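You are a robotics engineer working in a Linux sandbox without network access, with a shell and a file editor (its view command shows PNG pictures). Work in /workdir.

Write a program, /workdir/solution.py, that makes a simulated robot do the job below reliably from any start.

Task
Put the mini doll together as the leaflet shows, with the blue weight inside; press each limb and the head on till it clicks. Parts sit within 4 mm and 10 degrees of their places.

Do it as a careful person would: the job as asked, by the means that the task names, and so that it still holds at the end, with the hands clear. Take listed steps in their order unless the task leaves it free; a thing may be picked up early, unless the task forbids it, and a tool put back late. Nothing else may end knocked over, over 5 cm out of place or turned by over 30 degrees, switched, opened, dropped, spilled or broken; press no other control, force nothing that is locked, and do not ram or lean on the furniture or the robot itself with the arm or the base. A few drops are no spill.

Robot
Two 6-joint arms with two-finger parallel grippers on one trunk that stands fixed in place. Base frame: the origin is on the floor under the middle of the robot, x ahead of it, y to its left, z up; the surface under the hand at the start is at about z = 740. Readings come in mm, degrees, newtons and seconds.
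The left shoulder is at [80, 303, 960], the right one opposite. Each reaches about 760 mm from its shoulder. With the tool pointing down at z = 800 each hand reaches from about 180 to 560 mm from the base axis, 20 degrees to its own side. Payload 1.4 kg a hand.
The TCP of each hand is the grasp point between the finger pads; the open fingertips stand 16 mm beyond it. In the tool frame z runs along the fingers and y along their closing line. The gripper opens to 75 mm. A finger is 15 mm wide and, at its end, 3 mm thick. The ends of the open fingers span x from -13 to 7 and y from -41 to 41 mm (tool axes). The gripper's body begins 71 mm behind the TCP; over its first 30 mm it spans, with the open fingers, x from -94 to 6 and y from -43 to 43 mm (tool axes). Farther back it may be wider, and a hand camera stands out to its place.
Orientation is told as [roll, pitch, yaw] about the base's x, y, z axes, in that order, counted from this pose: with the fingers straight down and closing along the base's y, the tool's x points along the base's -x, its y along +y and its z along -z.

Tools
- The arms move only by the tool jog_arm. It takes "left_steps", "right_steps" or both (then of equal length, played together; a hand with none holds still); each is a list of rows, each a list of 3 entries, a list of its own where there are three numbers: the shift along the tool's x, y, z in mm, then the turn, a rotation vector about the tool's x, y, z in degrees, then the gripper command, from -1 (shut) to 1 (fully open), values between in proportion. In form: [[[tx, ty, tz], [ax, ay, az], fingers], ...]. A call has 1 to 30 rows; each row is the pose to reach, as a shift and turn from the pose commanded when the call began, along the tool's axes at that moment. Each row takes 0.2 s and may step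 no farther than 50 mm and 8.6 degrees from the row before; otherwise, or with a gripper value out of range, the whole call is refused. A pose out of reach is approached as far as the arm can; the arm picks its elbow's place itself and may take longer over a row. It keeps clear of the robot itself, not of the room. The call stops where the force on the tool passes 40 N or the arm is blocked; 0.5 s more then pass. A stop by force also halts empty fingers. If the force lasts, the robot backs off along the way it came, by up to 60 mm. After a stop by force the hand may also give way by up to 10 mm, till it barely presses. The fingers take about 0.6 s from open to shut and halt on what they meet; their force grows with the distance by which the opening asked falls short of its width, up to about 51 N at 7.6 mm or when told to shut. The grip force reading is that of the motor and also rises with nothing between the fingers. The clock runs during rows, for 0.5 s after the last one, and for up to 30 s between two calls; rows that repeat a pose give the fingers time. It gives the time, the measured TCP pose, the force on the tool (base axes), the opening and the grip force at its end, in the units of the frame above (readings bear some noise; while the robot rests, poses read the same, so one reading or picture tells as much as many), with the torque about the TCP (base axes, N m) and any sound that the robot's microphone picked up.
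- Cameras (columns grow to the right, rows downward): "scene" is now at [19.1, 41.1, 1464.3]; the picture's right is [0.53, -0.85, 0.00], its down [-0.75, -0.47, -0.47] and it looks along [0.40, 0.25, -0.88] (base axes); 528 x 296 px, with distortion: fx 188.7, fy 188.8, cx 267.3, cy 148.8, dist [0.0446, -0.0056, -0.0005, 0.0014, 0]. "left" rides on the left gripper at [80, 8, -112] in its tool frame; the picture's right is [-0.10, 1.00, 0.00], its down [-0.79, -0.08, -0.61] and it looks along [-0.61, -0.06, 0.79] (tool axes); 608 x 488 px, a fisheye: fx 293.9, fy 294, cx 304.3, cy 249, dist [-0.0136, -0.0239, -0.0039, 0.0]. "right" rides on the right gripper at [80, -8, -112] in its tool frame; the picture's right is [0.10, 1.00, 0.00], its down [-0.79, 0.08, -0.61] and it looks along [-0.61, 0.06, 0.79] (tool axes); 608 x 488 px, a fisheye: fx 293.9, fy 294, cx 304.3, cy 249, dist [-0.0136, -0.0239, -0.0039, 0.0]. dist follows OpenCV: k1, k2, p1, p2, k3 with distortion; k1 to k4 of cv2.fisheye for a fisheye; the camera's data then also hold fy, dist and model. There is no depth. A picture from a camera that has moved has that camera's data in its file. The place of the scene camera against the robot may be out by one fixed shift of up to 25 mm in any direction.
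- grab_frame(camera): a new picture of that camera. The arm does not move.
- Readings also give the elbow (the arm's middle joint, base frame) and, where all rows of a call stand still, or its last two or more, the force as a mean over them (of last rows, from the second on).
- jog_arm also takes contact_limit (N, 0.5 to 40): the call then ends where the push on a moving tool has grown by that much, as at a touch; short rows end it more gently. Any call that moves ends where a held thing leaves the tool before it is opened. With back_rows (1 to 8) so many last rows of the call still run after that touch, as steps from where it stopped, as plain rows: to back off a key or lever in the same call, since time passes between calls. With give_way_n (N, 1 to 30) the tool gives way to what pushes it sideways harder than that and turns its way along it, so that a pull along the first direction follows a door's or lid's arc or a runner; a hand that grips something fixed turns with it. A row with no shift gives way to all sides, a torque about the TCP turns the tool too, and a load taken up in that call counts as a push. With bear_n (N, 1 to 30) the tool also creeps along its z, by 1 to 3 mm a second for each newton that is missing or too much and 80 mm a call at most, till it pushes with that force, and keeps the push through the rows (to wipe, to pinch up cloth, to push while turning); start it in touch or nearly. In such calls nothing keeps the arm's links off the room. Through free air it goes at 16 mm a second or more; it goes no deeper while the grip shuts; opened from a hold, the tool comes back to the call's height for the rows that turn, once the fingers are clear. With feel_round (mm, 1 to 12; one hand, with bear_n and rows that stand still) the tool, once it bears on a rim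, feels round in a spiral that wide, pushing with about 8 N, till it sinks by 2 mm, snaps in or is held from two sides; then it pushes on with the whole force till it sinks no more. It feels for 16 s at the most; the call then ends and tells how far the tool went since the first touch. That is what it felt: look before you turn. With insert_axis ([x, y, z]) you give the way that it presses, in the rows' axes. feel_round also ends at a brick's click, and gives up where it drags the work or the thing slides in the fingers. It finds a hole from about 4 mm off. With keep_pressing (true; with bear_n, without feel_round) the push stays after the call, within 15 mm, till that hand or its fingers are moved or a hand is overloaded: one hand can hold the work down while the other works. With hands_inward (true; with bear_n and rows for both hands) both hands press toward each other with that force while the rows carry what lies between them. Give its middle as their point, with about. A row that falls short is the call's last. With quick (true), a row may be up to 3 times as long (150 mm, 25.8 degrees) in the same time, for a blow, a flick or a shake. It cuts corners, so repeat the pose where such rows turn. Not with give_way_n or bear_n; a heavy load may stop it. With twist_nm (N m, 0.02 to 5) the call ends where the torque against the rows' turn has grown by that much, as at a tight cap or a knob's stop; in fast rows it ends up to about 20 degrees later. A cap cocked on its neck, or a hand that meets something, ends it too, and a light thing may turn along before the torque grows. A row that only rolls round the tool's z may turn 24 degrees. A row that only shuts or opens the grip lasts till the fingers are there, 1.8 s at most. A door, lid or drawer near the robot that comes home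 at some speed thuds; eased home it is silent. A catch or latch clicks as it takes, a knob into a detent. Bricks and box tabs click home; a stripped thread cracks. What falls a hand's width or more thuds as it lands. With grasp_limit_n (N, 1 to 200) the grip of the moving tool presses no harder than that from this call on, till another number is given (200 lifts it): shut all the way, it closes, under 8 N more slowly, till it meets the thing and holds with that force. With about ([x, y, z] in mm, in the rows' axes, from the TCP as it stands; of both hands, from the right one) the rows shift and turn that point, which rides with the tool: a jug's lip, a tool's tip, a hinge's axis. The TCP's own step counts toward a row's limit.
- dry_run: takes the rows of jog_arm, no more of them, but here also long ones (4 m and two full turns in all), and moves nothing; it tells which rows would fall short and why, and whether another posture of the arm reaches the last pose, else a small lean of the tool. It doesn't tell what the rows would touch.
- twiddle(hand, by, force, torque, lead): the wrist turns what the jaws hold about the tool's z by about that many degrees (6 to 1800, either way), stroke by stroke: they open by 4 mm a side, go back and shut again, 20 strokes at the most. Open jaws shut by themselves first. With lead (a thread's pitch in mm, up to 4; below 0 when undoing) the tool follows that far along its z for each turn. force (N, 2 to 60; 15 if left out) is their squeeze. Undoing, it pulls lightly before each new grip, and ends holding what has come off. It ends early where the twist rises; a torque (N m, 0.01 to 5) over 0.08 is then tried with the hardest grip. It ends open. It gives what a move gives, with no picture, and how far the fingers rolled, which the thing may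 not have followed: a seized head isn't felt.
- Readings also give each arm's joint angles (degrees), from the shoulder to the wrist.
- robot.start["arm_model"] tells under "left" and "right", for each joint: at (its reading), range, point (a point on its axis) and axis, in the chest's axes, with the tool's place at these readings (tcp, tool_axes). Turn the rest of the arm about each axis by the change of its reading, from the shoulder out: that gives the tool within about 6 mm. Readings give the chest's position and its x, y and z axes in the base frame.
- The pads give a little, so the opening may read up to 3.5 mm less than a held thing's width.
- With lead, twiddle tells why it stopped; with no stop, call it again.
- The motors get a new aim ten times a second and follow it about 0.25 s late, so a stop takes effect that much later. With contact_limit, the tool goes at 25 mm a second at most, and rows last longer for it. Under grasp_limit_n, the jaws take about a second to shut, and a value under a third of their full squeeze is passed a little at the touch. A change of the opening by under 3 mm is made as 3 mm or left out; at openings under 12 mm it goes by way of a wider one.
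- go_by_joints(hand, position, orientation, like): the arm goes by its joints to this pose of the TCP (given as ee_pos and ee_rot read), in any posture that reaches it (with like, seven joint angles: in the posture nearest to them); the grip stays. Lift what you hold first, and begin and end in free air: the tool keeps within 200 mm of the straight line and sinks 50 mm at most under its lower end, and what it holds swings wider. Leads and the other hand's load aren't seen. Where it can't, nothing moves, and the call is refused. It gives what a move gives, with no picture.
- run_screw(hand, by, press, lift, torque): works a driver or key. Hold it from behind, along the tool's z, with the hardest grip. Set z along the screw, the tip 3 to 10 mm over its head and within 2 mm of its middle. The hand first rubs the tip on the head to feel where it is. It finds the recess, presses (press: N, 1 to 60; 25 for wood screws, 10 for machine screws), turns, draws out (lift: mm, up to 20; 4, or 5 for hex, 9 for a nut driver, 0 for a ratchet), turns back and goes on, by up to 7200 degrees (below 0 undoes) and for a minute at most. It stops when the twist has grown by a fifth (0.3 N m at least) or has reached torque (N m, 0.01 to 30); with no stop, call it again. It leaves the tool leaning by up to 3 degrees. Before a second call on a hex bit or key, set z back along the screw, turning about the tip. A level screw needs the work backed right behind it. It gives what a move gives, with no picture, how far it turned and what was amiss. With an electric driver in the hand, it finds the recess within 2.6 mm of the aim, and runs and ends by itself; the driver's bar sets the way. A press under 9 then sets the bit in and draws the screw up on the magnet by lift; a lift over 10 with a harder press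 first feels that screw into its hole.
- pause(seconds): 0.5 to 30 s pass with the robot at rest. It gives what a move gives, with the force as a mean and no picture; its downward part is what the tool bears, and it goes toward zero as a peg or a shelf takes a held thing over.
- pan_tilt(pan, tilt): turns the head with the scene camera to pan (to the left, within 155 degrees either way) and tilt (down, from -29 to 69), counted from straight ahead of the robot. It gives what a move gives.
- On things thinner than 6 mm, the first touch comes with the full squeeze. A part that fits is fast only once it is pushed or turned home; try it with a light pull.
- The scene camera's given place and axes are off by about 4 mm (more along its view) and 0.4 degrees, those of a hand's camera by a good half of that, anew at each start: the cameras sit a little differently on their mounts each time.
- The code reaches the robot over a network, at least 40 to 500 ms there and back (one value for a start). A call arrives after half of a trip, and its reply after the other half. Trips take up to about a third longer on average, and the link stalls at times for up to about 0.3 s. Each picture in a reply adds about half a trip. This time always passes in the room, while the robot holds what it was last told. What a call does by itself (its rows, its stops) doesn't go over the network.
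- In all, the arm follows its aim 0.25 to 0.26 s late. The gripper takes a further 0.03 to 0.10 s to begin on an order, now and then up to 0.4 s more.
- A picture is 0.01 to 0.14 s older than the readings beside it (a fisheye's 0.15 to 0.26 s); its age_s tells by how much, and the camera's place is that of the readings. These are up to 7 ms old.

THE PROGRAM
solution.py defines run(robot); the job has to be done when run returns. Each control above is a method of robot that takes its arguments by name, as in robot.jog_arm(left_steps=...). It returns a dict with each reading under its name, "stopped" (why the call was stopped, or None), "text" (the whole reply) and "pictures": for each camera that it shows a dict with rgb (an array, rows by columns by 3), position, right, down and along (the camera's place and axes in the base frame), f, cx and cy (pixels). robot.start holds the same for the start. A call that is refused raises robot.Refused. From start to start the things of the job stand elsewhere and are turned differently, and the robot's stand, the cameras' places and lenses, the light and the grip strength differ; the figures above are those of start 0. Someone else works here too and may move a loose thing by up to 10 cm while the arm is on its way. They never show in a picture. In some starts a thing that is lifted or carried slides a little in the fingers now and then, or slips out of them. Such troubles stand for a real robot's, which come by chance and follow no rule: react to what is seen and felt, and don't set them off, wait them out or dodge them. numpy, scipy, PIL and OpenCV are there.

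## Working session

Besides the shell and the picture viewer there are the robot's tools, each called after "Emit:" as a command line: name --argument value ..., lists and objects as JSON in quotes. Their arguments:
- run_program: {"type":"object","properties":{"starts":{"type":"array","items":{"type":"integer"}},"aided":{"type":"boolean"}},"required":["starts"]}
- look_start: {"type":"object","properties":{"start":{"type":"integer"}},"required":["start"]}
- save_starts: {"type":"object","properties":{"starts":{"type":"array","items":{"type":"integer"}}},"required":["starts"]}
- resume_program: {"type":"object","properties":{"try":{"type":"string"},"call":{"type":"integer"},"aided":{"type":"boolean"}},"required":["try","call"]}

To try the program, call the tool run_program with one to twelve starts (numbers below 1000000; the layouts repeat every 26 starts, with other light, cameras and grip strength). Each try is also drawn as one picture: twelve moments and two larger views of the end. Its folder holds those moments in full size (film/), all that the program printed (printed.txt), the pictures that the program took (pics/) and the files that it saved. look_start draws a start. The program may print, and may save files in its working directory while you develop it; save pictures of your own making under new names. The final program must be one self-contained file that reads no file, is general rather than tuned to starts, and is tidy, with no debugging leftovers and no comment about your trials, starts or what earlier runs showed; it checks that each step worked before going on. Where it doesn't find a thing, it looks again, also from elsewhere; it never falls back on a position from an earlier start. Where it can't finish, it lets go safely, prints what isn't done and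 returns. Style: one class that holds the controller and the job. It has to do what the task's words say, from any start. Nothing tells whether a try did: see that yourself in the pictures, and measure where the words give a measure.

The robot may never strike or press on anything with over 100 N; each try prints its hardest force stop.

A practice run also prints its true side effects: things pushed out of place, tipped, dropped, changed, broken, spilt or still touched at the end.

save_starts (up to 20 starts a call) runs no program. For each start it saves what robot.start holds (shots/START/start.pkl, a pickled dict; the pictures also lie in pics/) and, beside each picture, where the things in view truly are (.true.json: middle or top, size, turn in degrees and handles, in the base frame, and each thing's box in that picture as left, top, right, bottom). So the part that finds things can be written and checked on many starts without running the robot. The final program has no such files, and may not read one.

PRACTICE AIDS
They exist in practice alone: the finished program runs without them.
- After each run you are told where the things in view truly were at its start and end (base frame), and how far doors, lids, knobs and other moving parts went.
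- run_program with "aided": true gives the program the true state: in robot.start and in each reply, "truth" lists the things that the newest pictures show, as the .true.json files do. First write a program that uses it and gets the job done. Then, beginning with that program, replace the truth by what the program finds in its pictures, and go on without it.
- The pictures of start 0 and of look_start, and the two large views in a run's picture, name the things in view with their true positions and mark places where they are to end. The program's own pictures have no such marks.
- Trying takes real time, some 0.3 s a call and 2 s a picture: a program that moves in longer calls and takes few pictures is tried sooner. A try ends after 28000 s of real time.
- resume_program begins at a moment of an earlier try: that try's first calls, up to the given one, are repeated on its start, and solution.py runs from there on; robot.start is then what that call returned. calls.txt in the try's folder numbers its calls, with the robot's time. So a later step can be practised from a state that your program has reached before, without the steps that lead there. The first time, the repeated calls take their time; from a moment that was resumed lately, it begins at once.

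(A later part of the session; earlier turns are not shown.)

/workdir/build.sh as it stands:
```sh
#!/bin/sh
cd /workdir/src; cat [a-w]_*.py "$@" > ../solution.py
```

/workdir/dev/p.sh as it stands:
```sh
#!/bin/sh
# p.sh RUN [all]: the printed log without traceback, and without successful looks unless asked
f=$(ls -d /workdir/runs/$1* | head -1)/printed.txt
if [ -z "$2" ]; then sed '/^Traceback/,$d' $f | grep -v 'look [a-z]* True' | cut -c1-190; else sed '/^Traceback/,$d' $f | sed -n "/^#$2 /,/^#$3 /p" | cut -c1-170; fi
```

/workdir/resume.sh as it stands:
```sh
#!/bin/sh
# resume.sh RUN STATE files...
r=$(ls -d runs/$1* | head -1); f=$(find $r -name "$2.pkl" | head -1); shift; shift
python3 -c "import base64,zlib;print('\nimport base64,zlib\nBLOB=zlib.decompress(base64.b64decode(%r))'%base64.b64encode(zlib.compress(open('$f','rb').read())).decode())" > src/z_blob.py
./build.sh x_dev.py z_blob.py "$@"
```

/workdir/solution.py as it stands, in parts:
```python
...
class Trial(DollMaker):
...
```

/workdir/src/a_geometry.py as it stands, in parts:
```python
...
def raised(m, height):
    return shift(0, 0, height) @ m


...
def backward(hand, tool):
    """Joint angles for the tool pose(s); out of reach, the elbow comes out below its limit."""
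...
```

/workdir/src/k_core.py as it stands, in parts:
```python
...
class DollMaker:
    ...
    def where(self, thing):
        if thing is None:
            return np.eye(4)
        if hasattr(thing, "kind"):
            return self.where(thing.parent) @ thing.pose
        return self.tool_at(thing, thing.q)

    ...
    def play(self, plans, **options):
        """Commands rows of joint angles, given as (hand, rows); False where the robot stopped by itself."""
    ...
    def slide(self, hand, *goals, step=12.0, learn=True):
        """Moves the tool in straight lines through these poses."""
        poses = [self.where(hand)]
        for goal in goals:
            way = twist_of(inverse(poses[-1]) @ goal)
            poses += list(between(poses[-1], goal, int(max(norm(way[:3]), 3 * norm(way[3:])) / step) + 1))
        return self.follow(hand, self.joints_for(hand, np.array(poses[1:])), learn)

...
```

View /workdir/runs/040_start0/film.png

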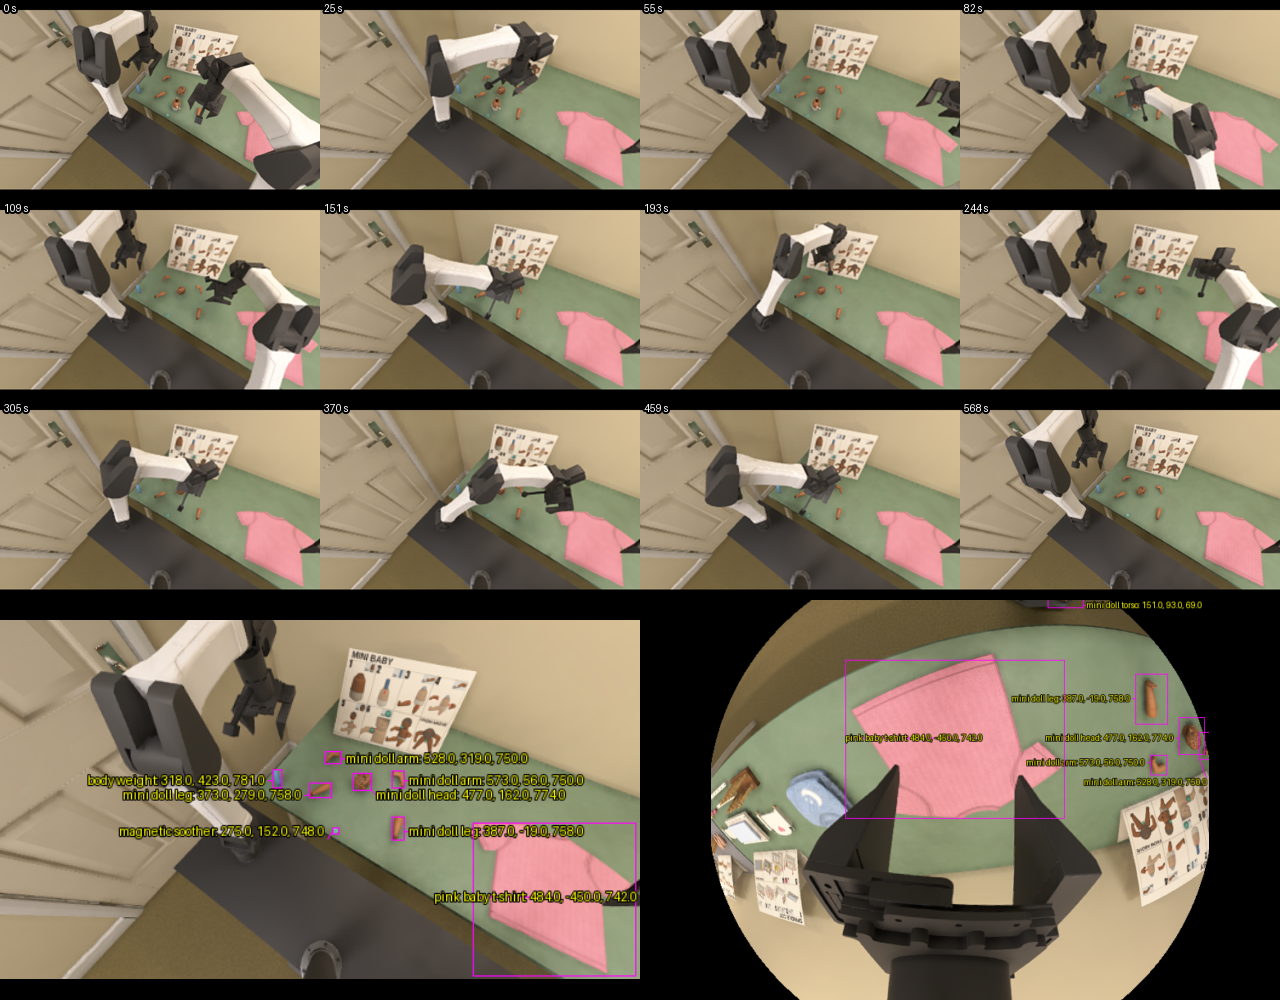

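```bash
cd /workdir/dev; ./p.sh 040_start0 28 44; sed -n 36,44p ../runs/040_start0/calls.txt | cut -c1-400; cat show.py; python3 show.py 040_start0 36 38 40 45 47; ls ../runs/040_start0 ../runs/040_start0/film; grep -l "left the tool" ../runs/*/printed.txt
```

```text
#28 PICK right torso at [355.34 133.15 740.31  -0.09   0.1  -59.29] tilt 24
#30 look right True torso:0.88/674/0 head:0.97/176/2 weigh:0.97/136/3 leg:0.94/198/0 leg:0.96/128/3 lefta:0.89/163/0 right:0.91/145/0 sooth:0.91/82/0
#32 look right True torso:0.88/796/1 head:0.97/170/0 weigh:0.99/145/0 leg:0.96/162/0 lefta:0.88/177/2 right:0.88/152/0 sooth:0.86/106/0
#34 look right True torso:0.87/807/1 head:0.86/101/0 weigh:0.99/144/0 leg:0.93/86/0 lefta:0.90/179/0 right:0.99/29/0 sooth:0.82/114/0
#36 look right True torso:0.89/654/7 head:0.93/76/0 weigh:0.99/146/0 leg:1.01/56/0 lefta:0.88/180/0 sooth:0.77/128/0
#40 look right True torso:0.91/511/0 head:1.02/67/1 weigh:0.97/151/1 leg:0.95/116/1 lefta:0.89/179/0 sooth:0.77/124/0
#41 STOPPED stopped in row 6 (right hand): the held thing left the tool; the commanded pose is now the measured one
#41 FORGET torso
Setback: the torso slipped out
#41 RECOVER [('prepare', 2206), ('prepare', 1780), ('place_doll', 1747), ('move', 1692), ('pick', 2198), ('pick', 1838), ('check', 1461)]
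#42 pause ['heard: thud, thud']
#48 look right True head:0.97/204/0 leg:0.98/198/2 lefta:1.02/89/0 right:0.88/165/0
#50 look right True head:0.97/210/0 leg:0.98/229/0 lefta:0.93/181/0
#52 look right True head:0.96/179/1 leg:0.95/134/0 leg:0.99/154/4 lefta:0.99/132/0 sooth:0.93/65/0
#55 look left True weigh:0.97/82/0 leg:0.98/222/1 right:0.94/188/0
#57 look left True weigh:0.97/106/1 leg:0.98/184/0 right:0.97/131/0
#59 look left True weigh:0.99/88/0 leg:0.99/227/6 sooth:0.89/53/0
#62 look left True sooth:0.95/57/1
#64 look left True head:0.97/178/1 weigh:0.98/140/0 leg:0.99/194/0 leg:0.98/183/0 lefta:0.92/137/0 right:0.93/132/0
#66 look left True head:0.98/205/0 leg:0.98/204/0 lefta:0.88/158/0 right:0.92/160/0
#68 look left True head:0.98/149/0 leg:0.99/170/0 leg:0.97/149/4 right:0.97/104/0 sooth:0.89/69/0
#70 look left True head:0.98/183/2 leg:0.98/209/1 leg:0.92/144/0 lefta:0.86/130/0 right:0.96/161/0 sooth:0.75/61/0
#72 look left True head:0.97/114/0 leg:0.98/151/4 right:0.97/114/1 sooth:0.90/51/0
#74 look left True head:0.98/168/0 leg:0.98/192/1 lefta:0.96/126/1 right:0.91/125/0
#76 look left True head:0.96/154/0 leg:0.99/155/0 lefta:0.92/124/0
#78 look left True lefta:0.87/212/2
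#80 look left True right:0.91/211/1
#82 look left True lefta:0.93/215/2
#84 look left True head:0.98/136/1 leg:0.98/173/3 right:0.96/132/1
#86 look left True weigh:0.95/172/2 leg:0.98/116/0 right:1.00/65/1 sooth:0.97/31/0
#88 look left True 
#90 look left True 
#93 look left True head:0.99/152/1 right:0.96/172/0
#96 look right True leg:0.96/165/0 lefta:0.93/103/0
#98 look right True 
Setback: not found: torso
#98 RECOVER []
#101 look right True head:0.97/212/0 leg:0.99/195/1 lefta:1.05/91/0 right:0.88/144/0
#103 look right True head:0.95/235/0 leg:1.03/116/4 lefta:1.02/81/0 right:0.91/160/0 sooth:0.89/59/0
#105 look right True head:0.97/179/1 leg:0.95/135/0 leg:1.02/151/4 lefta:1.01/128/0 sooth:0.93/63/0
#109 look left True head:0.98/232/0 weigh:0.97/121/0 leg:0.99/226/0 leg:0.99/57/0 lefta:0.90/173/0 sooth:0.91/66/0
#111 look left True head:0.97/184/0 leg:0.98/196/2 leg:1.05/51/2 lefta:0.90/146/0 sooth:0.99/68/0
#113 look left True weigh:0.99/101/0 leg:0.98/227/0 sooth:0.89/52/0
#115 look left True leg:0.99/203/5 lefta:0.99/40/0
#117 look left True head:0.98/176/0 leg:0.99/201/0 leg:0.99/181/0 lefta:0.92/136/0 right:0.93/134/0
#119 look left True head:0.98/199/0 leg:0.98/207/0 leg:0.98/213/1 lefta:0.94/157/0 right:0.93/143/0
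#121 look left True head:0.98/183/1 leg:0.96/169/0 lefta:0.88/140/0 sooth:0.92/73/1
#123 look left True head:0.98/193/0 leg:0.99/164/2 leg:0.93/158/0 lefta:0.85/123/0 right:0.97/144/0 sooth:0.89/53/0
#125 look left True head:0.98/153/0 weigh:0.98/146/1 leg:0.98/168/0 leg:0.93/106/0 right:0.97/102/0 sooth:0.88/68/0
#127 look left True leg:0.98/238/4
#129 look left True head:0.97/133/0 leg:0.99/135/1 leg:0.99/123/1 sooth:0.91/46/0
#131 look left True lefta:0.88/221/1 right:0.90/137/0
#133 look left True head:0.99/129/2 lefta:0.88/183/0 right:0.99/155/0
#135 look left True lefta:0.93/215/7
#137 look left True head:0.98/159/0 leg:0.99/184/3 right:0.95/137/0
#139 look left True weigh:0.98/175/1 right:0.95/97/1
#142 look left True 
#144 look left True 
#147 look left True 
#150 look right True leg:0.97/164/0 lefta:0.94/102/0
#152 look right True 
Setback: not found: torso
#152 RECOVER []
#155 look right True head:0.96/212/0 leg:1.04/187/1 lefta:1.03/91/0 right:0.92/155/0
#157 look right True head:0.97/210/0 leg:0.99/225/4 lefta:0.94/181/0
#159 look right True head:0.96/179/1 leg:0.94/124/0 leg:1.04/149/2 lefta:1.00/128/0 sooth:0.92/64/0
#162 look left True head:0.98/240/0 weigh:0.97/133/1 leg:0.99/222/0 lefta:0.84/142/0 right:0.90/127/0
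#164 look left True head:1.07/70/0 weigh:0.98/150/0 leg:1.02/87/1 right:1.03/109/1 sooth:0.91/44/0
#166 look left True head:0.98/163/0 leg:0.88/159/0 leg:0.98/219/3 sooth:0.88/49/0
#169 look left True weigh:0.99/113/0 leg:1.00/172/0 sooth:0.91/61/0
#171 look left True head:0.97/177/0 leg:0.99/200/0 leg:0.98/182/0 lefta:0.92/137/0 right:0.91/136/0
#173 look left True head:0.97/231/0 leg:0.98/194/1 lefta:0.90/166/0
#175 look left True leg:0.97/187/2 sooth:0.93/72/0
#177 look left True head:0.99/188/0 leg:0.99/174/1 leg:0.94/133/0 lefta:0.86/145/0 right:0.96/140/0
#179 look left True head:0.97/156/0 leg:0.99/173/2 leg:0.93/108/0 right:0.95/128/0 sooth:0.90/50/0
#181 look left True head:0.98/167/0 leg:0.98/190/1 lefta:0.96/127/0 right:0.91/123/0
#183 look left True head:0.95/154/0 leg:0.99/154/0 lefta:0.94/124/0
#185 look left True lefta:0.88/223/3 right:0.86/115/0
#187 look left True head:0.99/127/0 lefta:0.87/183/0 right:0.99/156/0
#189 look left True lefta:0.94/199/6
#191 look left True weigh:0.96/180/1 right:0.95/182/0
#193 look left True head:0.99/114/0 weigh:0.97/169/1 leg:0.98/117/1 right:0.97/94/0 sooth:0.93/38/0
#195 look left True 
#197 look left True 
#200 look left True lefta:0.89/108/0 right:0.93/204/1
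#203 look right True leg:0.97/164/0 lefta:0.97/99/0
#205 look right True 
Setback: not found: torso
#205 RECOVER []
Not fitted: weight, leg, leg, left arm, right arm, head, soother
36 79.5 s grab_frame
37 81.9 s jog_arm
38 83.6 s jog_arm
39 85.4 s jog_arm
40 85.6 s grab_frame
41 88.3 s jog_arm
42 90.0 s pause
43 91.8 s jog_arm
44 93.8 s jog_arm
import sys,glob,cv2,numpy as np
run=sorted(glob.glob('/workdir/runs/%s*'%sys.argv[1]))[0];ims=[];z=None
for a in sys.argv[2:]:
    if a.startswith('z'): z=[int(x) for x in a[1:].split(',')];continue
    f=sorted(glob.glob(run+'/**/%04d_*.jpg'%int(a),recursive=True))
    if not f: print('no',a);continue
    im=cv2.imread(f[0])
    im=im[z[1]*2-z[2]*2:z[1]*2+z[2]*2,z[0]*2-z[2]*2:z[0]*2+z[2]*2] if z else im[:,120:1096]
    im=cv2.resize(im,(600,600),interpolation=cv2.INTER_AREA);cv2.putText(im,f[0].split('/')[-1][:-4],(5,20),0,.7,(0,255,255),2);ims.append(im)
n=2 if len(ims) in(2,4) else min(3,len(ims))
while len(ims)%n: ims.append(ims[0]*0)
cv2.imwrite('/workdir/tmp/a.png',np.vstack([np.hstack(ims[i:i+n]) for i in range(0,len(ims),n)]))
no 38
no 45
no 47
../runs/040_start0:
calls.txt
dbg
film
film.png
pics
printed.txt
solution.py

../runs/040_start0/film:
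00_0s.png
01_25s.png
02_55s.png
03_82s.png
04_109s.png
05_151s.png
06_193s.png
07_244s.png
08_305s.png
09_370s.png
10_459s.png
11_568s.png
../runs/036_start0/printed.txt
../runs/036_start16/printed.txt
../runs/040_start0/printed.txt
../runs/040_start4/printed.txt
```

View /workdir/tmp/a.png

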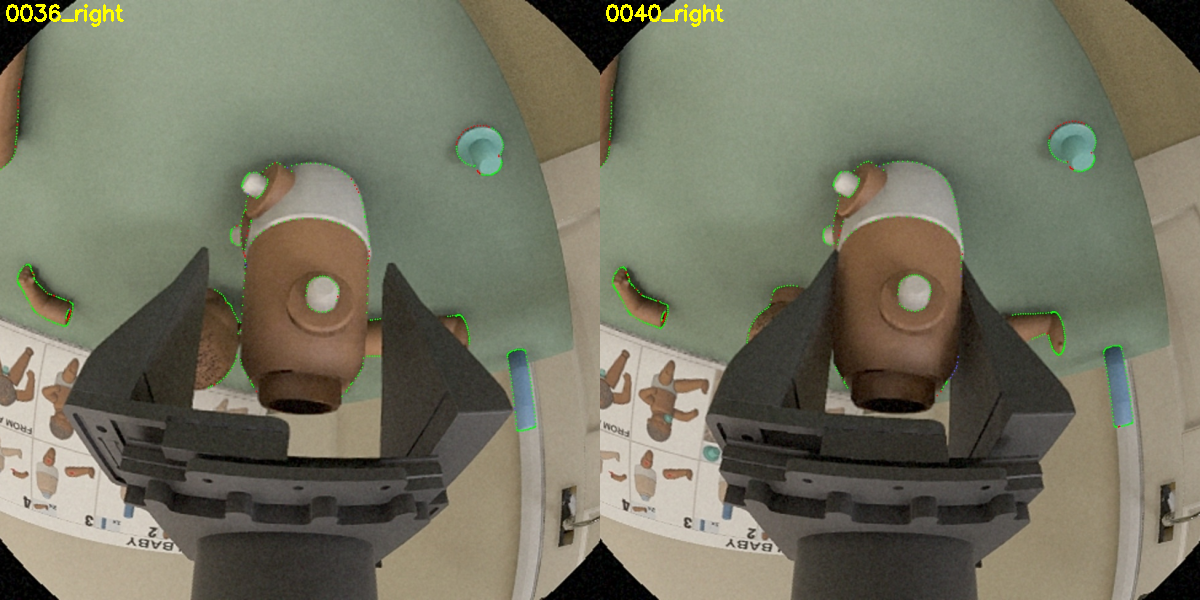

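```bash
cd /workdir/dev; grep -B3 -A4 "left the tool" ../runs/036*/printed.txt | cut -c1-220; for d in ../runs/0[23]*; do echo $d $(grep -c PICK $d/printed.txt) $(grep -c -e "slipped" -e "left the tool" $d/printed.txt) $(grep -c Traceback $d/printed.txt); done
```

```text
../runs/036_start0/printed.txt-#260 look left True head:0.74/160/0 lefta:0.89/129/0 right:0.79/328/0 !sooth:0.54/47/0
../runs/036_start0/printed.txt-#262 look left True head:0.76/122/0 lefta:0.85/101/0 right:0.79/291/0 !sooth:0.47/47/0
../runs/036_start0/printed.txt-#265 look left True head:0.67/168/0 lefta:0.81/74/0 right:0.79/236/0 !sooth:0.48/47/0
../runs/036_start0/printed.txt:#266 STOPPED stopped in row 5 (left hand): the held thing left the tool; the commanded pose is now the measured one
../runs/036_start0/printed.txt-#266 FORGET right arm
../runs/036_start0/printed.txt-Setback: the right arm slipped out
../runs/036_start0/printed.txt-#266 RECOVER [('assemble', 2137), ('assemble', 1931), ('pick', 2121), ('pick', 1776), ('check', 1399)]
../runs/036_start0/printed.txt-#272 FOUND right arm [544. 282. 751.  21.  12.  84.] merit 0.86
--
../runs/036_start16/printed.txt-#146 look left True torso:0.81/622/1 head:0.91/166/0 weigh:0.89/249/0 leg:0.91/210/0 lefta:0.87/43/0 right:0.95/123/0 !sooth:0.32/18/0
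../runs/036_start16/printed.txt-#148 look left True torso:0.82/659/1 head:0.92/166/0 weigh:0.86/256/0 leg:0.87/217/0 !lefta:0.88/20/0 right:0.89/96/0 !sooth:0.24/19/0
../runs/036_start16/printed.txt-#151 look left True torso:0.81/634/1 head:0.92/166/0 weigh:0.82/196/0 leg:0.85/217/0 lefta:0.85/79/0 right:0.88/76/0 !sooth:0.35/18/0
../runs/036_start16/printed.txt:#152 STOPPED stopped in row 6 (left hand): the held thing left the tool; the commanded pose is now the measured one
../runs/036_start16/printed.txt-#152 FORGET weight
../runs/036_start16/printed.txt-Setback: the weight slipped out
../runs/036_start16/printed.txt-#152 RECOVER [('assemble', 2137), ('assemble', 1931), ('pick', 2121), ('pick', 1776), ('check', 1399)]
../runs/036_start16/printed.txt-#158 FOUND weight [ 487.  167.  821. -155.  -91.   -0.] merit 0.89
../runs/020_start13 0 0 0
../runs/021_start13 0 0 0
../runs/022_start13 0 0 0
../runs/023_start13 0 0 0
../runs/024_start13 0 0 0
../runs/025_start0 0 0 0
../runs/025_start1 0 0 0
../runs/025_start10 0 0 0
../runs/025_start11 0 0 0
../runs/025_start2 0 0 0
../runs/025_start3 0 0 0
../runs/025_start4 0 0 0
../runs/025_start5 0 0 0
../runs/025_start6 0 0 0
../runs/025_start7 0 0 0
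../runs/025_start8 0 0 0
../runs/025_start9 0 0 0
../runs/026_start12 0 0 0
../runs/026_start13 0 0 0
../runs/026_start14 0 0 0
../runs/026_start15 0 0 0
../runs/026_start16 0 0 0
../runs/026_start17 0 0 0
../runs/026_start18 0 0 0
../runs/026_start19 0 0 0
../runs/026_start20 0 0 0
../runs/026_start21 0 0 0
../runs/026_start22 0 0 0
../runs/026_start23 0 0 0
../runs/027_start24 0 0 0
../runs/027_start25 0 0 0
../runs/028_start9 0 0 0
../runs/029_start10 0 0 1
../runs/030_start10 4 0 2
../runs/031_start10 3 0 2
../runs/032_start10 2 0 2
../runs/033_start10 2 0 2
../runs/034_start10 4 0 2
../runs/035_start10 4 0 0
../runs/036_start0 16 2 0
../runs/036_start1 18 0 0
../runs/036_start16 8 2 0
../runs/036_start24 18 0 0
../runs/036_start4 16 0 0
../runs/036_start8 12 0 0
../runs/037_start24 0 0 0
../runs/038_start24 0 0 0
../runs/039_start0 0 0 0
```

```bash
cd /workdir; cat > src/x_e.py <<'EOF'


def run(robot):
    s = Trial(robot); hand = s.hands[1]; R = s.robot
    def tell(r):
        print(R.n, r['clock'], r['right_ee_pos'], r['right_grip_width'], r['right_finger_force'], r['right_contact_force'], r.get('stopped'), [(t['name'][-8:], t['centre'], t.get('tilt')) for t in r.get('truth', []) if 'torso' in t['name']])
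    tell(robot.start)
    s.slide(hand, raised(s.where(hand), 30), step=8); tell(R.last)
    for k in range(3):
        for c in ('right', 'scene'): tell(R.grab_frame(camera=c))
EOF
./resume.sh 040_start0 0040 x_e.py
```

```text
(no output)
```

Emit:
resume_program --try "040_start0" --call 40 --aided true

```text
start 0: the program crashed; ended at 89 s after 2 calls; force stops 0; side effects: none; picture: runs/041_start0/film.png
truly, at the start (base frame, mm): mini doll torso middle [356.0, 137.0, 788.0], turned 31.0 degrees; body weight middle [318.0, 423.0, 781.0], turned 127.0 degrees; mini doll leg middle [373.0, 279.0, 758.0], turned -21.0 degrees; mini doll leg middle [387.0, -19.0, 758.0], turned 19.0 degrees; mini doll arm middle [528.0, 319.0, 750.0], turned -172.0 degrees; mini doll arm middle [573.0, 56.0, 750.0], turned -159.0 degrees; mini doll head middle [477.0, 162.0, 774.0], turned -143.0 degrees; magnetic soother middle [275.0, 152.0, 748.0], turned -89.0 degrees
truly, at the end (base frame, mm): mini doll torso middle [258.0, 132.0, 763.0], turned 93.0 degrees; body weight middle [318.0, 423.0, 781.0], turned 127.0 degrees; mini doll leg middle [373.0, 279.0, 758.0], turned -21.0 degrees; mini doll leg middle [387.0, -19.0, 758.0], turned 19.0 degrees; mini doll arm middle [528.0, 319.0, 750.0], turned -172.0 degrees; mini doll arm middle [573.0, 56.0, 750.0], turned -159.0 degrees; mini doll head middle [477.0, 162.0, 774.0], turned -143.0 degrees; magnetic soother middle [276.0, 178.0, 748.0], turned -87.0 degrees; leaflet middle [783.0, 202.0, 873.0], turned -77.0 degrees
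40 85.6 [350.7, 138.8, 797.2] 47.3 51.4 [0.7, 0.9, -0.1] None [('ll torso', [356.0, 137.0, 788.0], 0)]
#41 STOPPED stopped in row 6 (right hand): the held thing left the tool; the commanded pose is now the measured one
41 88.0 [350.1, 138.2, 824.1] 5.7 0.1 [1.0, 2.1, -1.8] stopped in row 6 (right hand): the held thing left the tool; the commanded pose is now the measured one [('ll torso', [279.0, 114.0, 776.0], 76)]
Traceback (most recent call last):
  File "solution.py", line 2238, in run
    for c in ('right', 'scene'): tell(R.grab_frame(camera=c))
                                 ~~~~^^^^^^^^^^^^^^^^^^^^^^^^
  File "solution.py", line 2234, in tell
    print(R.n, r['clock'], r['right_ee_pos'], r['right_grip_width'], r['right_finger_force'], r['right_contact_force'], r.get('stopped'), [(t['name'][-8:], t['centre'], t.get('tilt')) for t in r.get('truth', []) if 'torso' in t['name']])
               ~^^^^^^^^^
KeyError: 'clock'
```

```bash
cd /workdir; cat > src/x_e.py <<'EOF'


def run(robot):
    s = Trial(robot); hand = s.hands[1]; R = s.robot
    def tell(r):
        print(R.n, r.get('clock'), r.get('right_ee_pos'), r.get('right_grip_width'), r.get('right_finger_force'), r.get('right_contact_force'), r.get('stopped'), [(t['name'][-8:], t['centre'], t.get('tilt')) for t in r.get('truth', []) if 'torso' in t['name']])
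    hand.asked = 0
    s.play([(hand, np.array([backward(hand.name, hand.command)] * 4))], grasp_limit_n=7); tell(R.last)
    tell(R.grab_frame(camera='right'))
    s.slide(hand, raised(s.where(hand), 30), step=8); tell(R.last)
    for k in range(3):
        tell(R.pause(seconds=0.5)); tell(R.grab_frame(camera='right'))
EOF
./resume.sh 040_start0 0040 x_e.py
```

```text
(no output)
```

Emit:
resume_program --try "040_start0" --call 38 --aided true

```text
start 0: the program ran to its end; ended at 95 s after 9 calls; force stops 0; side effects: md torso is still touched; picture: runs/042_start0/film.png
truly, at the start (base frame, mm): mini doll torso middle [356.0, 137.0, 788.0], turned 31.0 degrees; body weight middle [318.0, 423.0, 781.0], turned 127.0 degrees; mini doll leg middle [373.0, 279.0, 758.0], turned -21.0 degrees; mini doll leg middle [387.0, -19.0, 758.0], turned 19.0 degrees; mini doll arm middle [528.0, 319.0, 750.0], turned -172.0 degrees; mini doll arm middle [573.0, 56.0, 750.0], turned -159.0 degrees; mini doll head middle [477.0, 162.0, 774.0], turned -143.0 degrees; magnetic soother middle [275.0, 152.0, 748.0], turned -89.0 degrees
truly, at the end (base frame, mm): mini doll torso middle [351.0, 135.0, 792.0], turned 51.0 degrees; body weight middle [318.0, 423.0, 781.0], turned 127.0 degrees; mini doll leg middle [373.0, 279.0, 758.0], turned -21.0 degrees; mini doll leg middle [387.0, -19.0, 758.0], turned 19.0 degrees; mini doll arm middle [528.0, 319.0, 750.0], turned -172.0 degrees; mini doll arm middle [573.0, 56.0, 750.0], turned -159.0 degrees; mini doll head middle [477.0, 162.0, 774.0], turned -143.0 degrees; magnetic soother middle [275.0, 152.0, 748.0], turned -89.0 degrees; leaflet middle [783.0, 202.0, 873.0], turned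 -77.0 degrees
41 87.3 [350.1, 139.4, 797.1] 48.1 5.9 [-0.8, -0.6, -0.2] None [('ll torso', [356.0, 137.0, 788.0], 0)]
42 None None None None None None [('ll torso', [356.0, 137.0, 788.0], 0)]
43 90.2 [350.2, 139.2, 825.8] 45.5 8.5 [-0.8, -1.0, -1.1] None [('ll torso', [351.0, 135.0, 791.0], 5)]
44 91.4 [350.3, 139.3, 825.9] 45.5 8.1 [-0.3, -1.7, -0.6] None [('ll torso', [351.0, 135.0, 791.0], 5)]
45 None None None None None None [('ll torso', [351.0, 135.0, 791.0], 5)]
46 93.1 [350.3, 139.4, 826.1] 45.5 8.2 [-0.9, -0.5, -1.6] None [('ll torso', [351.0, 135.0, 792.0], 5)]
47 None None None None None None [('ll torso', [351.0, 135.0, 792.0], 5)]
48 94.7 [350.3, 139.5, 826.3] 45.5 8.5 [-0.2, -0.8, -1.8] None [('ll torso', [351.0, 135.0, 792.0], 5)]
49 None None None None None None [('ll torso', [351.0, 135.0, 792.0], 5)]
```

```bash
cd /workdir/dev; ./p.sh 040_start24 342 400; python3 show.py 040_start24 345 355 357 358 361 384
```

```text
#342 done right arm [ 0.97  0.05  0.27 -1.34  0.31 -0.01]
#342 JOB head
#342 PICK left head at [ 591.97  223.41  739.66   -0.65    0.35 -136.55] tilt 16
#345 look left True !torso:0.04/282/0 head:0.94/287/17 !weigh:0.09/85/0 sooth:0.88/73/0
#347 look left True torso:0.66/312/5 head:0.96/342/3 weigh:0.87/53/0 sooth:0.84/68/0
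#349 look left True torso:0.74/252/1 head:0.96/382/2 sooth:0.88/64/0
#351 look left True torso:0.67/233/2 head:0.96/408/6 sooth:0.90/61/0
#354 look left True torso:0.74/226/0 head:0.95/324/0 sooth:0.87/61/0
#355 picked 55.7 [-0.04 -0.43 -0.71  0.15  0.18  0.35]
#357 FORGET soother
#357 FOUND soother [606. 109. 740.   0.   0.  45.] merit 0.91
#357 look left True torso:0.67/272/0 head:0.95/319/0 !weigh:0.05/64/0 leg:0.56/141/0 !leg:0.01/203/0 !lefta:0.02/202/0 !right:0.01/195/0 sooth:0.97/53/0
#358 FORGET soother
#358 FOUND soother [641.  92. 740.   0.  -0.  30.] merit 0.78
#358 FOUND torso [509. 141. 740.  -0.   0. 180.] merit 0.77
#358 look left True torso:0.70/269/2 head:0.95/325/0 !weigh:0.06/61/0 !leg:0.41/109/0 !leg:0.01/200/0 !lefta:0.06/210/0 !right:0.01/178/0 sooth:0.90/54/0
#361 FORGET soother
#361 FOUND soother [636. 101. 740.  -0.  -0.   0.] merit 0.91
#361 look right True torso:0.72/195/10 head:0.93/170/4 weigh:0.85/40/0 leg:0.94/181/0 leg:0.96/160/0 lefta:0.94/95/0 right:0.97/141/0 sooth:0.99/36/0
#362 look left True torso:0.74/269/0 head:0.94/269/4 !weigh:0.85/25/0 leg:0.96/157/0 leg:0.98/219/0 lefta:0.90/185/0 right:0.94/210/0 sooth:0.96/54/0
#362 read [-1.06 -1.21 29.54] seen [-7.8   4.76 27.   -0.85 -0.92 -0.78] F [-2.9  0.4 -0.4]
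#365 look right True torso:0.78/162/0 head:0.95/142/1 leg:0.94/181/0 leg:0.96/161/0 lefta:0.91/97/0 right:0.98/137/0 sooth:0.94/37/0
#366 look left True torso:0.91/208/0 head:0.89/205/1 leg:0.97/187/0 leg:0.98/236/0 lefta:0.91/182/0 right:0.95/208/0 sooth:0.95/28/0
#366 read [-0.36 -0.33  9.83] seen [-1.52  0.34  9.52 -0.07  0.04 -0.24] F [ 0.7 -1.1  0.5]
#369 look right True torso:0.79/170/0 head:0.95/153/0 leg:0.92/181/0 leg:0.96/162/0 lefta:0.91/97/0 right:0.98/137/0 sooth:0.95/37/0
#370 look left True torso:0.93/206/0 head:0.92/208/0 leg:0.97/186/0 leg:0.98/234/0 lefta:0.89/173/0 right:0.95/206/0 sooth:0.96/28/0
#370 read [ 1.16 -0.08 11.12] seen [ 0.59 -0.32 11.39  0.16 -0.17  0.02] F [-0.1  0.4  1.6]
#372 look right True torso:0.93/122/0 head:0.94/133/0 leg:0.93/181/0 leg:0.97/162/0 lefta:0.94/92/0 right:0.97/134/0 sooth:0.95/37/0
#373 look left True torso:0.90/210/0 head:0.94/200/0 leg:0.97/198/0 leg:0.98/242/0 lefta:0.89/162/0 right:0.97/198/0 sooth:0.96/16/0
#373 read [0.82 0.5  2.83] seen [ 0.04 -0.82  2.89  0.03  0.27  0.01] F [-0.2 -0.8  1.4]
#374 pulse head (8, 0) True 
#375 look right True torso:0.91/120/0 head:0.94/128/0 leg:0.93/182/0 leg:0.96/164/0 lefta:0.94/92/0 right:0.97/132/0 sooth:0.95/37/0
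#376 look left True torso:0.92/204/0 head:0.96/197/0 leg:0.96/195/0 leg:0.98/244/0 lefta:0.88/156/0 right:0.96/203/0
#376 read [ 0.07 -0.67  0.71] seen [-0.45 -0.33  0.18  0.27  0.36 -0.25] F [ 0.7 -0.3  2.3]
#377 jog_arm ['heard: snap']
#377 pulse head (11, 0) True SNAP
#379 look left True torso:0.92/214/1 head:0.97/282/0 leg:0.97/195/0 leg:0.98/245/0 lefta:0.89/159/0 right:0.95/210/0 sooth:0.87/23/0
#381 look left True torso:0.88/119/0 head:0.98/195/1 leg:0.97/133/0 leg:0.99/180/0 lefta:0.93/143/0 right:0.96/174/0 sooth:0.94/49/0
#381 done head [ 0.26 -0.72 -0.57 -0.61 -0.32 -0.28]
#381 JOB soother
#381 PICK left soother at [626.85  98.95 740.3   -0.01   0.02  -0.16] tilt -32
#384 look left True !torso:0.33/156/5 !head:0.26/240/1 right:0.89/95/5 sooth:0.99/60/0
Setback: no room to take the soother
#384 RECOVER [('assemble', 2214), ('assemble', 1995), ('pick', 2198), ('pick', 1835), ('grip', 1813)]
#386 PICK left soother at [628.66  94.33 740.29  -0.03  -0.01   0.09] tilt 32
#388 FORGET soother
#388 FOUND soother [623. 101. 740.   0.  -0. 135.] merit 0.91
#388 look left True lefta:0.76/51/1 sooth:0.95/91/1
Setback: the soother has moved
#388 RECOVER [('prepare', 2206), ('prepare', 1787), ('restage', 1711), ('move', 1692), ('pick', 2198), ('pick', 1835), ('grip', 1810), ('find_in_place', 1803)]
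#390 JOB soother
#390 PICK left soother at [622.54 100.79 739.85   0.01  -0.03 135.11] tilt -32
#392 FORGET soother
#392 FOUND soother [636.  91. 740.  -0.  -0.  15.] merit 0.84
#392 look left True torso:0.86/172/11 head:0.86/243/5 right:0.99/83/0 sooth:0.99/48/0
Setback: the soother has moved
#392 RECOVER [('assemble', 2214), ('assemble', 1995), ('pick', 2198), ('pick', 1835), ('grip', 1810), ('find_in_place', 1803)]
#394 PICK left soother at [635.66  90.6  740.    -0.    -0.    15.  ] tilt 40
#396 look left True sooth:0.94/103/0
#398 look left True sooth:0.91/84/0
#400 look left True sooth:0.74/74/1
no 355
```

View /workdir/tmp/a.png

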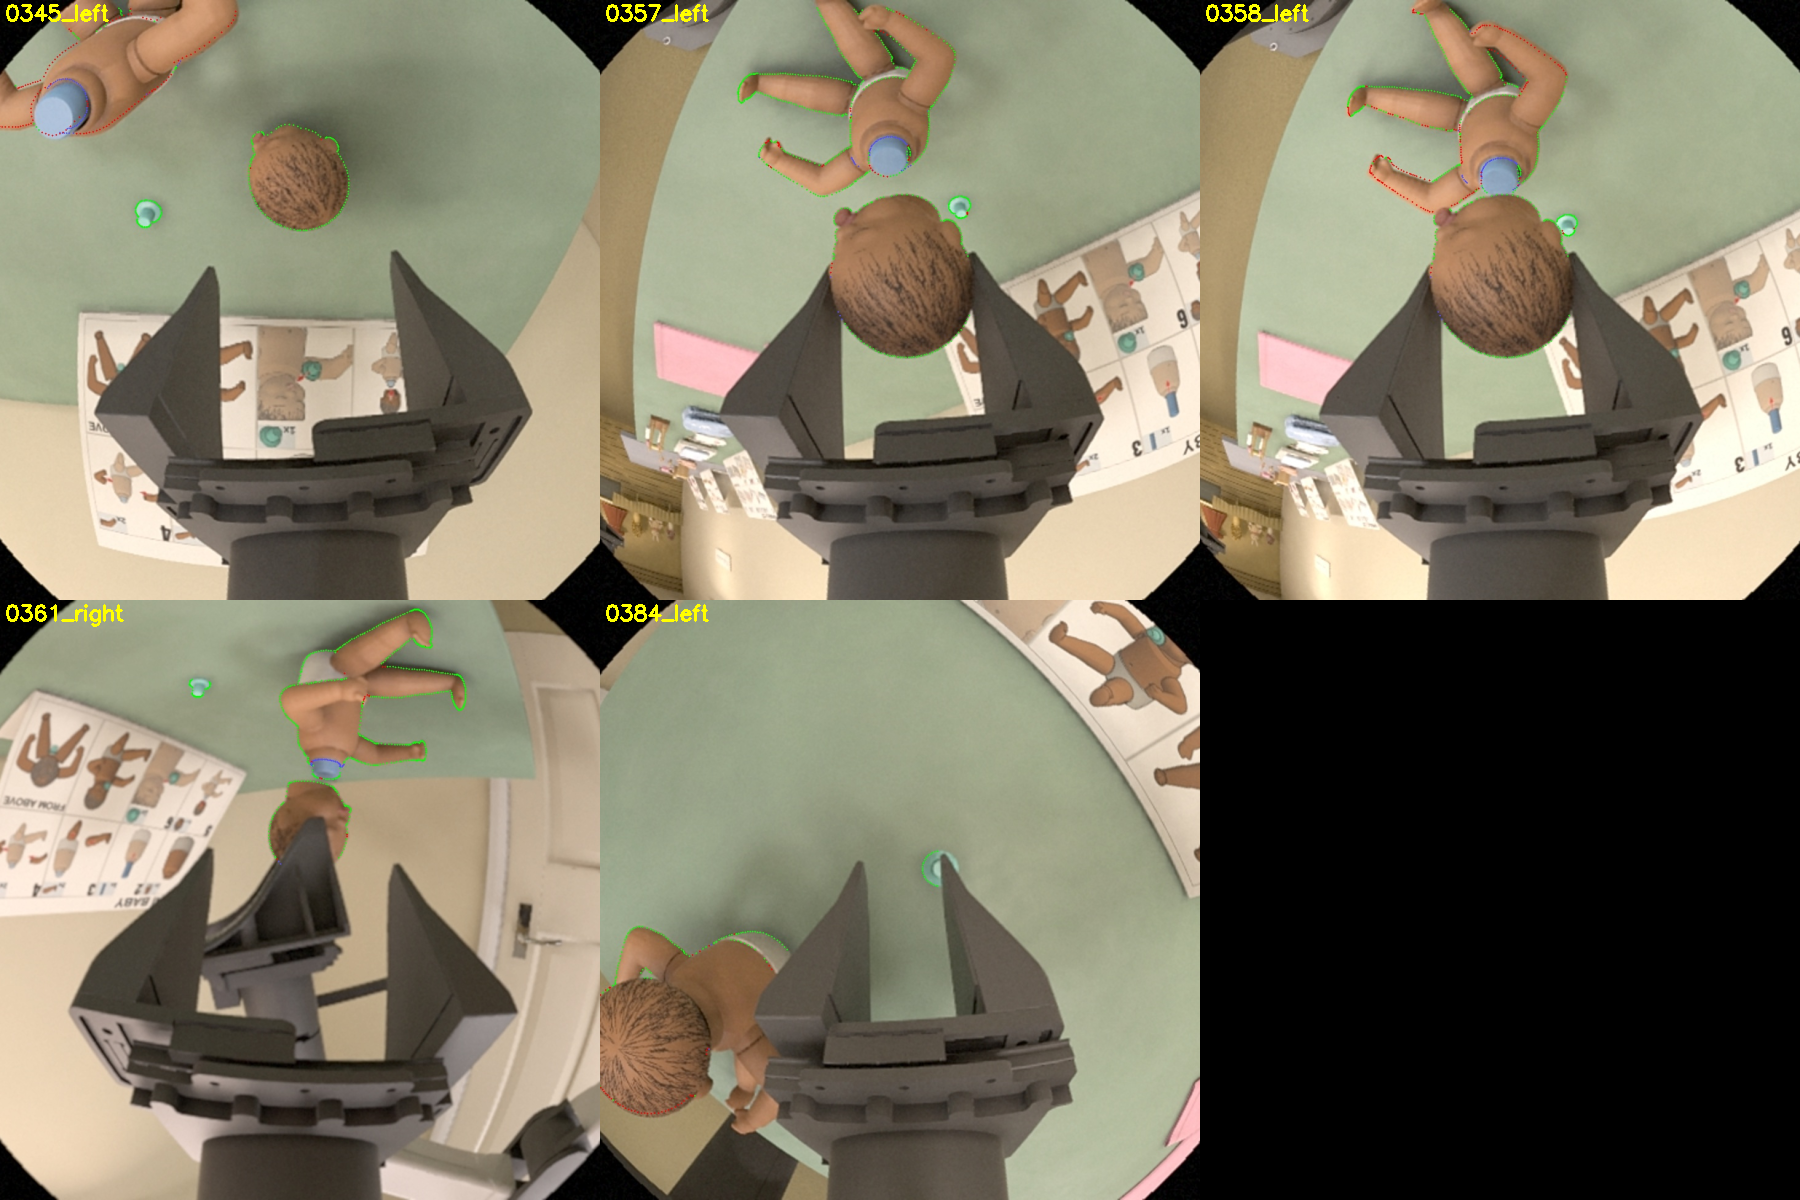

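```bash
cd /workdir/dev; cat off.py; cat reg.py; cat t10.py; ls -t *.py | head -12; cat t56.py; cat t55.py
```

```text
"""offline access to logged states and pictures"""
import sys,glob,pickle,cv2,numpy as np,os
src=''.join(open(f).read() for f in sorted(glob.glob('/workdir/src/[a-w]_*.py')))+open('/workdir/src/x_dev.py').read()
exec(compile(src,'all','exec'),globals())
_M=None
def blank():
    global _M
    s=Trial.__new__(Trial); s.robot=Record(n=0)
    if _M is None: _M=build_models()
    s.models=_M; return s
def rundir(run): return sorted(glob.glob('/workdir/runs/%s*'%run))[0]
def state(run,name):
    s=blank(); f=glob.glob(rundir(run)+'/**/%s.pkl'%(name if isinstance(name,str) else '%04d'%name),recursive=True)[0]
    s.load(open(f,'rb').read()); return s
def pic(run,n):
    p=pickle.load(open(glob.glob(rundir(run)+'/**/%04d.pic'%n,recursive=True)[0],'rb')); p['rgb']=cv2.imdecode(p['rgb'],1); return p
def both(run,n):
    s=state(run,n); p=pic(run,n); h=s.hands[p['hand']=='right']; v=make_view(p,h.table); v.hand=h; return s,v
def overlay(s,v,fits,k=3,reach=3):
    im=cv2.resize((255*(v.rgb/255.)**.7).astype(np.uint8),None,fx=k,fy=k,interpolation=cv2.INTER_CUBIC); pts=[]
    for p,pose in fits:
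        l=outline(v,p.model,pose,s.surroundings(v,p))
        if len(l.point)<3: continue
        find_edges(v,l,reach); uvs=project(v,l.point); pts.append(uvs)
        for uv,q,o in zip(uvs,l.sure,l.offset):
            cv2.circle(im,tuple(np.round(uv*k+(k-1)/2).astype(int).tolist()),1,(80,80,255) if q<.3 else (0,255,0) if abs(o)<1 else (255,0,0),-1)
    if not pts: return cv2.resize(im,(600,600))[...,::-1].copy()
    pts=np.vstack(pts); c=(pts.min(0)+pts.max(0))/2; r=max((pts.max(0)-pts.min(0)).max()/2+12,30)
    return cv2.resize(cv2.getRectSubPix(im,(int(2*r*k),)*2,tuple((c*k).tolist())),(600,600),interpolation=cv2.INTER_AREA)[...,::-1].copy()
def sheet(ims,names=None,n=3,f='/workdir/tmp/a.png'):
    for im,t in zip(ims,names or []): cv2.putText(im,t,(5,20),0,.6,(0,255,255),2)
    while len(ims)%n: ims.append(ims[0]*0)
    cv2.imwrite(f,np.vstack([np.hstack(ims[i:i+n]) for i in range(0,len(ims),n)]))
LAY=pickle.load(open('/workdir/tmp/layouts.pkl','rb'))
def truth(n): return [true_pose(t) for t in LAY[n%26] if 'shirt' not in t['name'] and 'leaf' not in t['name']]
def reading(name,q,opening=75.):
    tool=forward(name,q); r=tool@DOWN
    return {name+'_ee_pos':tool[:3,3],name+'_ee_rot':np.array([np.arctan2(r[2,1],r[2,2]),-np.arcsin(r[2,0]),np.arctan2(r[1,0],r[0,0])])/RAD,name+'_grip_width':opening,name+'_contact_force':[0,0,0]}
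def survey_replies(n):
    d='/workdir/runs/%s_start%d'%('025' if n<12 else '026' if n<24 else '027',n); out=[]
    for f in sorted(glob.glob(d+'/dbg/*.pic')):
        st=pickle.loads(pickle.loads(open(f[:-4]+'.pkl','rb').read())[1]); p=pickle.load(open(f,'rb')); p['rgb']=cv2.imdecode(p['rgb'],1)
        r={'pictures':{p['hand']:p},'hand':p['hand'],'name':f[-8:-4],'mounts':[h.mount for h in st['hands']]}
        for h in st['hands']: r.update(reading(h.name,h.q,h.opening))
        out.append(r)
    return out
def maker(first,cls=None):
    """a DollMaker that starts at these readings"""
    blank(); globals()['build_models']=lambda:_M
    start=dict(first,pictures={})
    for name,m in zip(SIDE,first['mounts']):
        c=shift(first[name+'_ee_pos'])@turn(2,first[name+'_ee_rot'][2])@turn(1,first[name+'_ee_rot'][1])@turn(0,first[name+'_ee_rot'][0])@DOWN@m
        start['pictures'][name]=dict(position=c[:3,3],along=c[:3,2],down=c[:3,1])
    return (cls or DollMaker)(Record(start=start))
"""regression of tracking over logged pictures: reg.py NAME [runs]"""
from off import *
def job(run):
    LEVER[:]=(4.19,0,-.3) if int(run[:3])>38 else 0; out=[]; rnd=np.random.default_rng(1)
    for f in sorted(glob.glob(rundir(run)+'/dbg/*.pic'))[10::int(os.environ.get('EVERY',5))]:
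        n=int(f[-8:-4]); s,v=both(run,n); s.forget=lambda p:None
        for p in s.parts: p.fit=None
        s.track(v,[],12)
        for p in s.known():
            if not p.fit or p.fit.shown<25: continue
            e=s.expectation(v,p)
            if norm(e.middle)>330: continue
            d=unit(rnd.normal(size=3)*(1,1,.3))*20; e.pose=shift(d)@e.pose; e.middle=e.middle+d; e.spread=np.diag([2.]*3+[4]*3)**2; e.wobble=4
            w=s.match(v,p,e,False)
            out.append((run,n,p.kind,p.parent in s.hands,p.fit.match,p.fit.shown,p.fit.good,w.match,w.good and norm(apply(w.pose,p.model.middle)-e.middle+d)>8))
    return out
from multiprocessing import Pool
R=sum(Pool(2).map(job,sys.argv[2:] or ['036_start%d'%n for n in (0,1,4,8,16,24)],1),[])
pickle.dump(R,open('/workdir/tmp/reg_%s.pkl'%sys.argv[1],'wb'))
for k in sorted(set(KINDS)):
    for held in (0,1):
        a=np.array([r[4:] for r in R if r[2]==k and r[3]==held],float)
        if len(a): print('%-10s held %d n %3d match p10 %.2f p50 %.2f good %.2f | wrong p90 %.2f accepted %.3f'%(k,held,len(a),*np.percentile(a[:,0],[10,50]),a[:,2].mean(),np.percentile(a[:,3],90),a[:,4].mean()))
from off import *
import time
def one(n,verbose=False):
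    R=survey_replies(n); s=maker(R[0]); T=truth(n); t0=time.time(); keep=[]
    for r in R:
        s.robot.grab_frame=lambda camera:r
        h=s.hands[r['hand']=='right']; s.look(h); keep.append((h.index,h.q.copy(),h.view))
        if verbose: print(r['name'],' '.join('%s%s:%.2f'%('' if p.fit.good else '!',p.kind,p.fit.match) for p in s.parts if p.fit))
    out='%2d %4.1fs'%(n,time.time()-t0)
    for p in s.parts:
        if p.pose is None: out+=' | %s MISSING'%p.kind; continue
        c=[P for k,P in T if k==p.kind]
        if not c: out+=' | %s at %s'%(p.kind,p.pose[:2,3]); continue
        P=min(c,key=lambda P:norm(P[:3,3]-p.pose[:3,3]))
        out+=' | %s %.0f,%.0f'%(p.kind[:5],norm(P[:3,3]-p.pose[:3,3]),wrap(azimuth(P[:3,0])-azimuth(p.pose[:3,0]))*(p.kind not in ROUND))
    print(out,*[h.offsets.round(1) for h in s.hands],flush=True); return s,keep
def job(n): one(n)
if __name__=='__main__':
    if len(sys.argv)>1: one(int(sys.argv[1]),True)
    else:
        from multiprocessing import Pool
        Pool(2).map(job,range(26),1)
fall.py
t56.py
reg.py
t55.py
t54.py
t53.py
t52.py
t51.py
t50.py
t10.py
t47.py
t46.py
from off import *
import time
LEVER[:]=0
s,v=both('036_start4',347); p=s.parts[6]; P0=p.pose.copy(); ims=[]
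for mm,deg in ((1,3),(4,12),(7,30)):
    s.loosen(p,mm,deg); e=s.expectation(v,p); t=time.time(); f=s.match(v,p,e,True); print(e.wobble,f.match,f.shown,f.oddness,time.time()-t, twist_about((1,0,9),v.hand.mount@f.pose@inverse(P0)))
    ims.append(overlay(s,v,[(p,f.pose)]))
sheet(ims)
from off import *
import re
from scipy.optimize import least_squares
D=pickle.load(open('/workdir/runs/039_start0/dbg/guard.pkl','rb')); B=[]
for qr,path,text in D:
    m=re.search(r'\(row (\d+): the arm would meet the other',text)
    if m and int(m.group(1))>1: k=int(m.group(1))-1; B.append((path[k-1],path[k],qr))
B.append(((27.9,46.7,50.4,76.4,76.5,-68),(27.9,46.7,48.4,76.4,76.5,-68),(69.8,23.8,87.6,64.1,150.9,90.2)))
B=np.array(B); F=[links(n,B[:,k]) for k,n in enumerate(('left','left','right'))]
fr=[1,2,2,3,4,6]
x0=np.array([[0,0,0,0,0,264,50],[0,0,0,60,0,60,50],[60,0,60,245,0,60,50],[0,0,0,0,0,-74,55],[-30,0,0,30,0,0,55],[-44,0,-166,-44,0,-130,60]],float)
def balls(f,x,s):
    out=[]
    for k,c in zip(fr,x):
        p=np.linspace(c[:3],c[3:6],7)*(1,1,1); out.append(np.concatenate([apply(f[k],p),np.full((len(B),7,1),c[6])],-1))
    return np.concatenate(out,1)
def gap(a,b): return (norm(a[:,:,None,:3]-b[:,None,:,:3])-a[:,:,None,3]-b[:,None,:,3]).min((1,2))
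def res(z):
    x=x0+z.reshape(x0.shape); r=balls(F[2],x,-1); u,v=gap(balls(F[0],x,1),r),gap(balls(F[1],x,1),r)
    return np.r_[np.minimum(u-2,0),np.maximum(v+2,0),.2*(u+v)/2,z*.06]
best=None; rnd=np.random.default_rng(0)
for t in range(5):
    o=least_squares(res,rnd.normal(size=x0.size)*15*(t>0),loss='soft_l1',f_scale=4,max_nfev=25); print(o.cost)
    if best is None or o.cost<best.cost: best=o
x=x0+best.x.reshape(x0.shape); print(x.round()); r=res(best.x); n=len(B); print(np.percentile(r[:n]+r[n:2*n],[0,2,10,50,90,98,100]),r[2*n-1])
```

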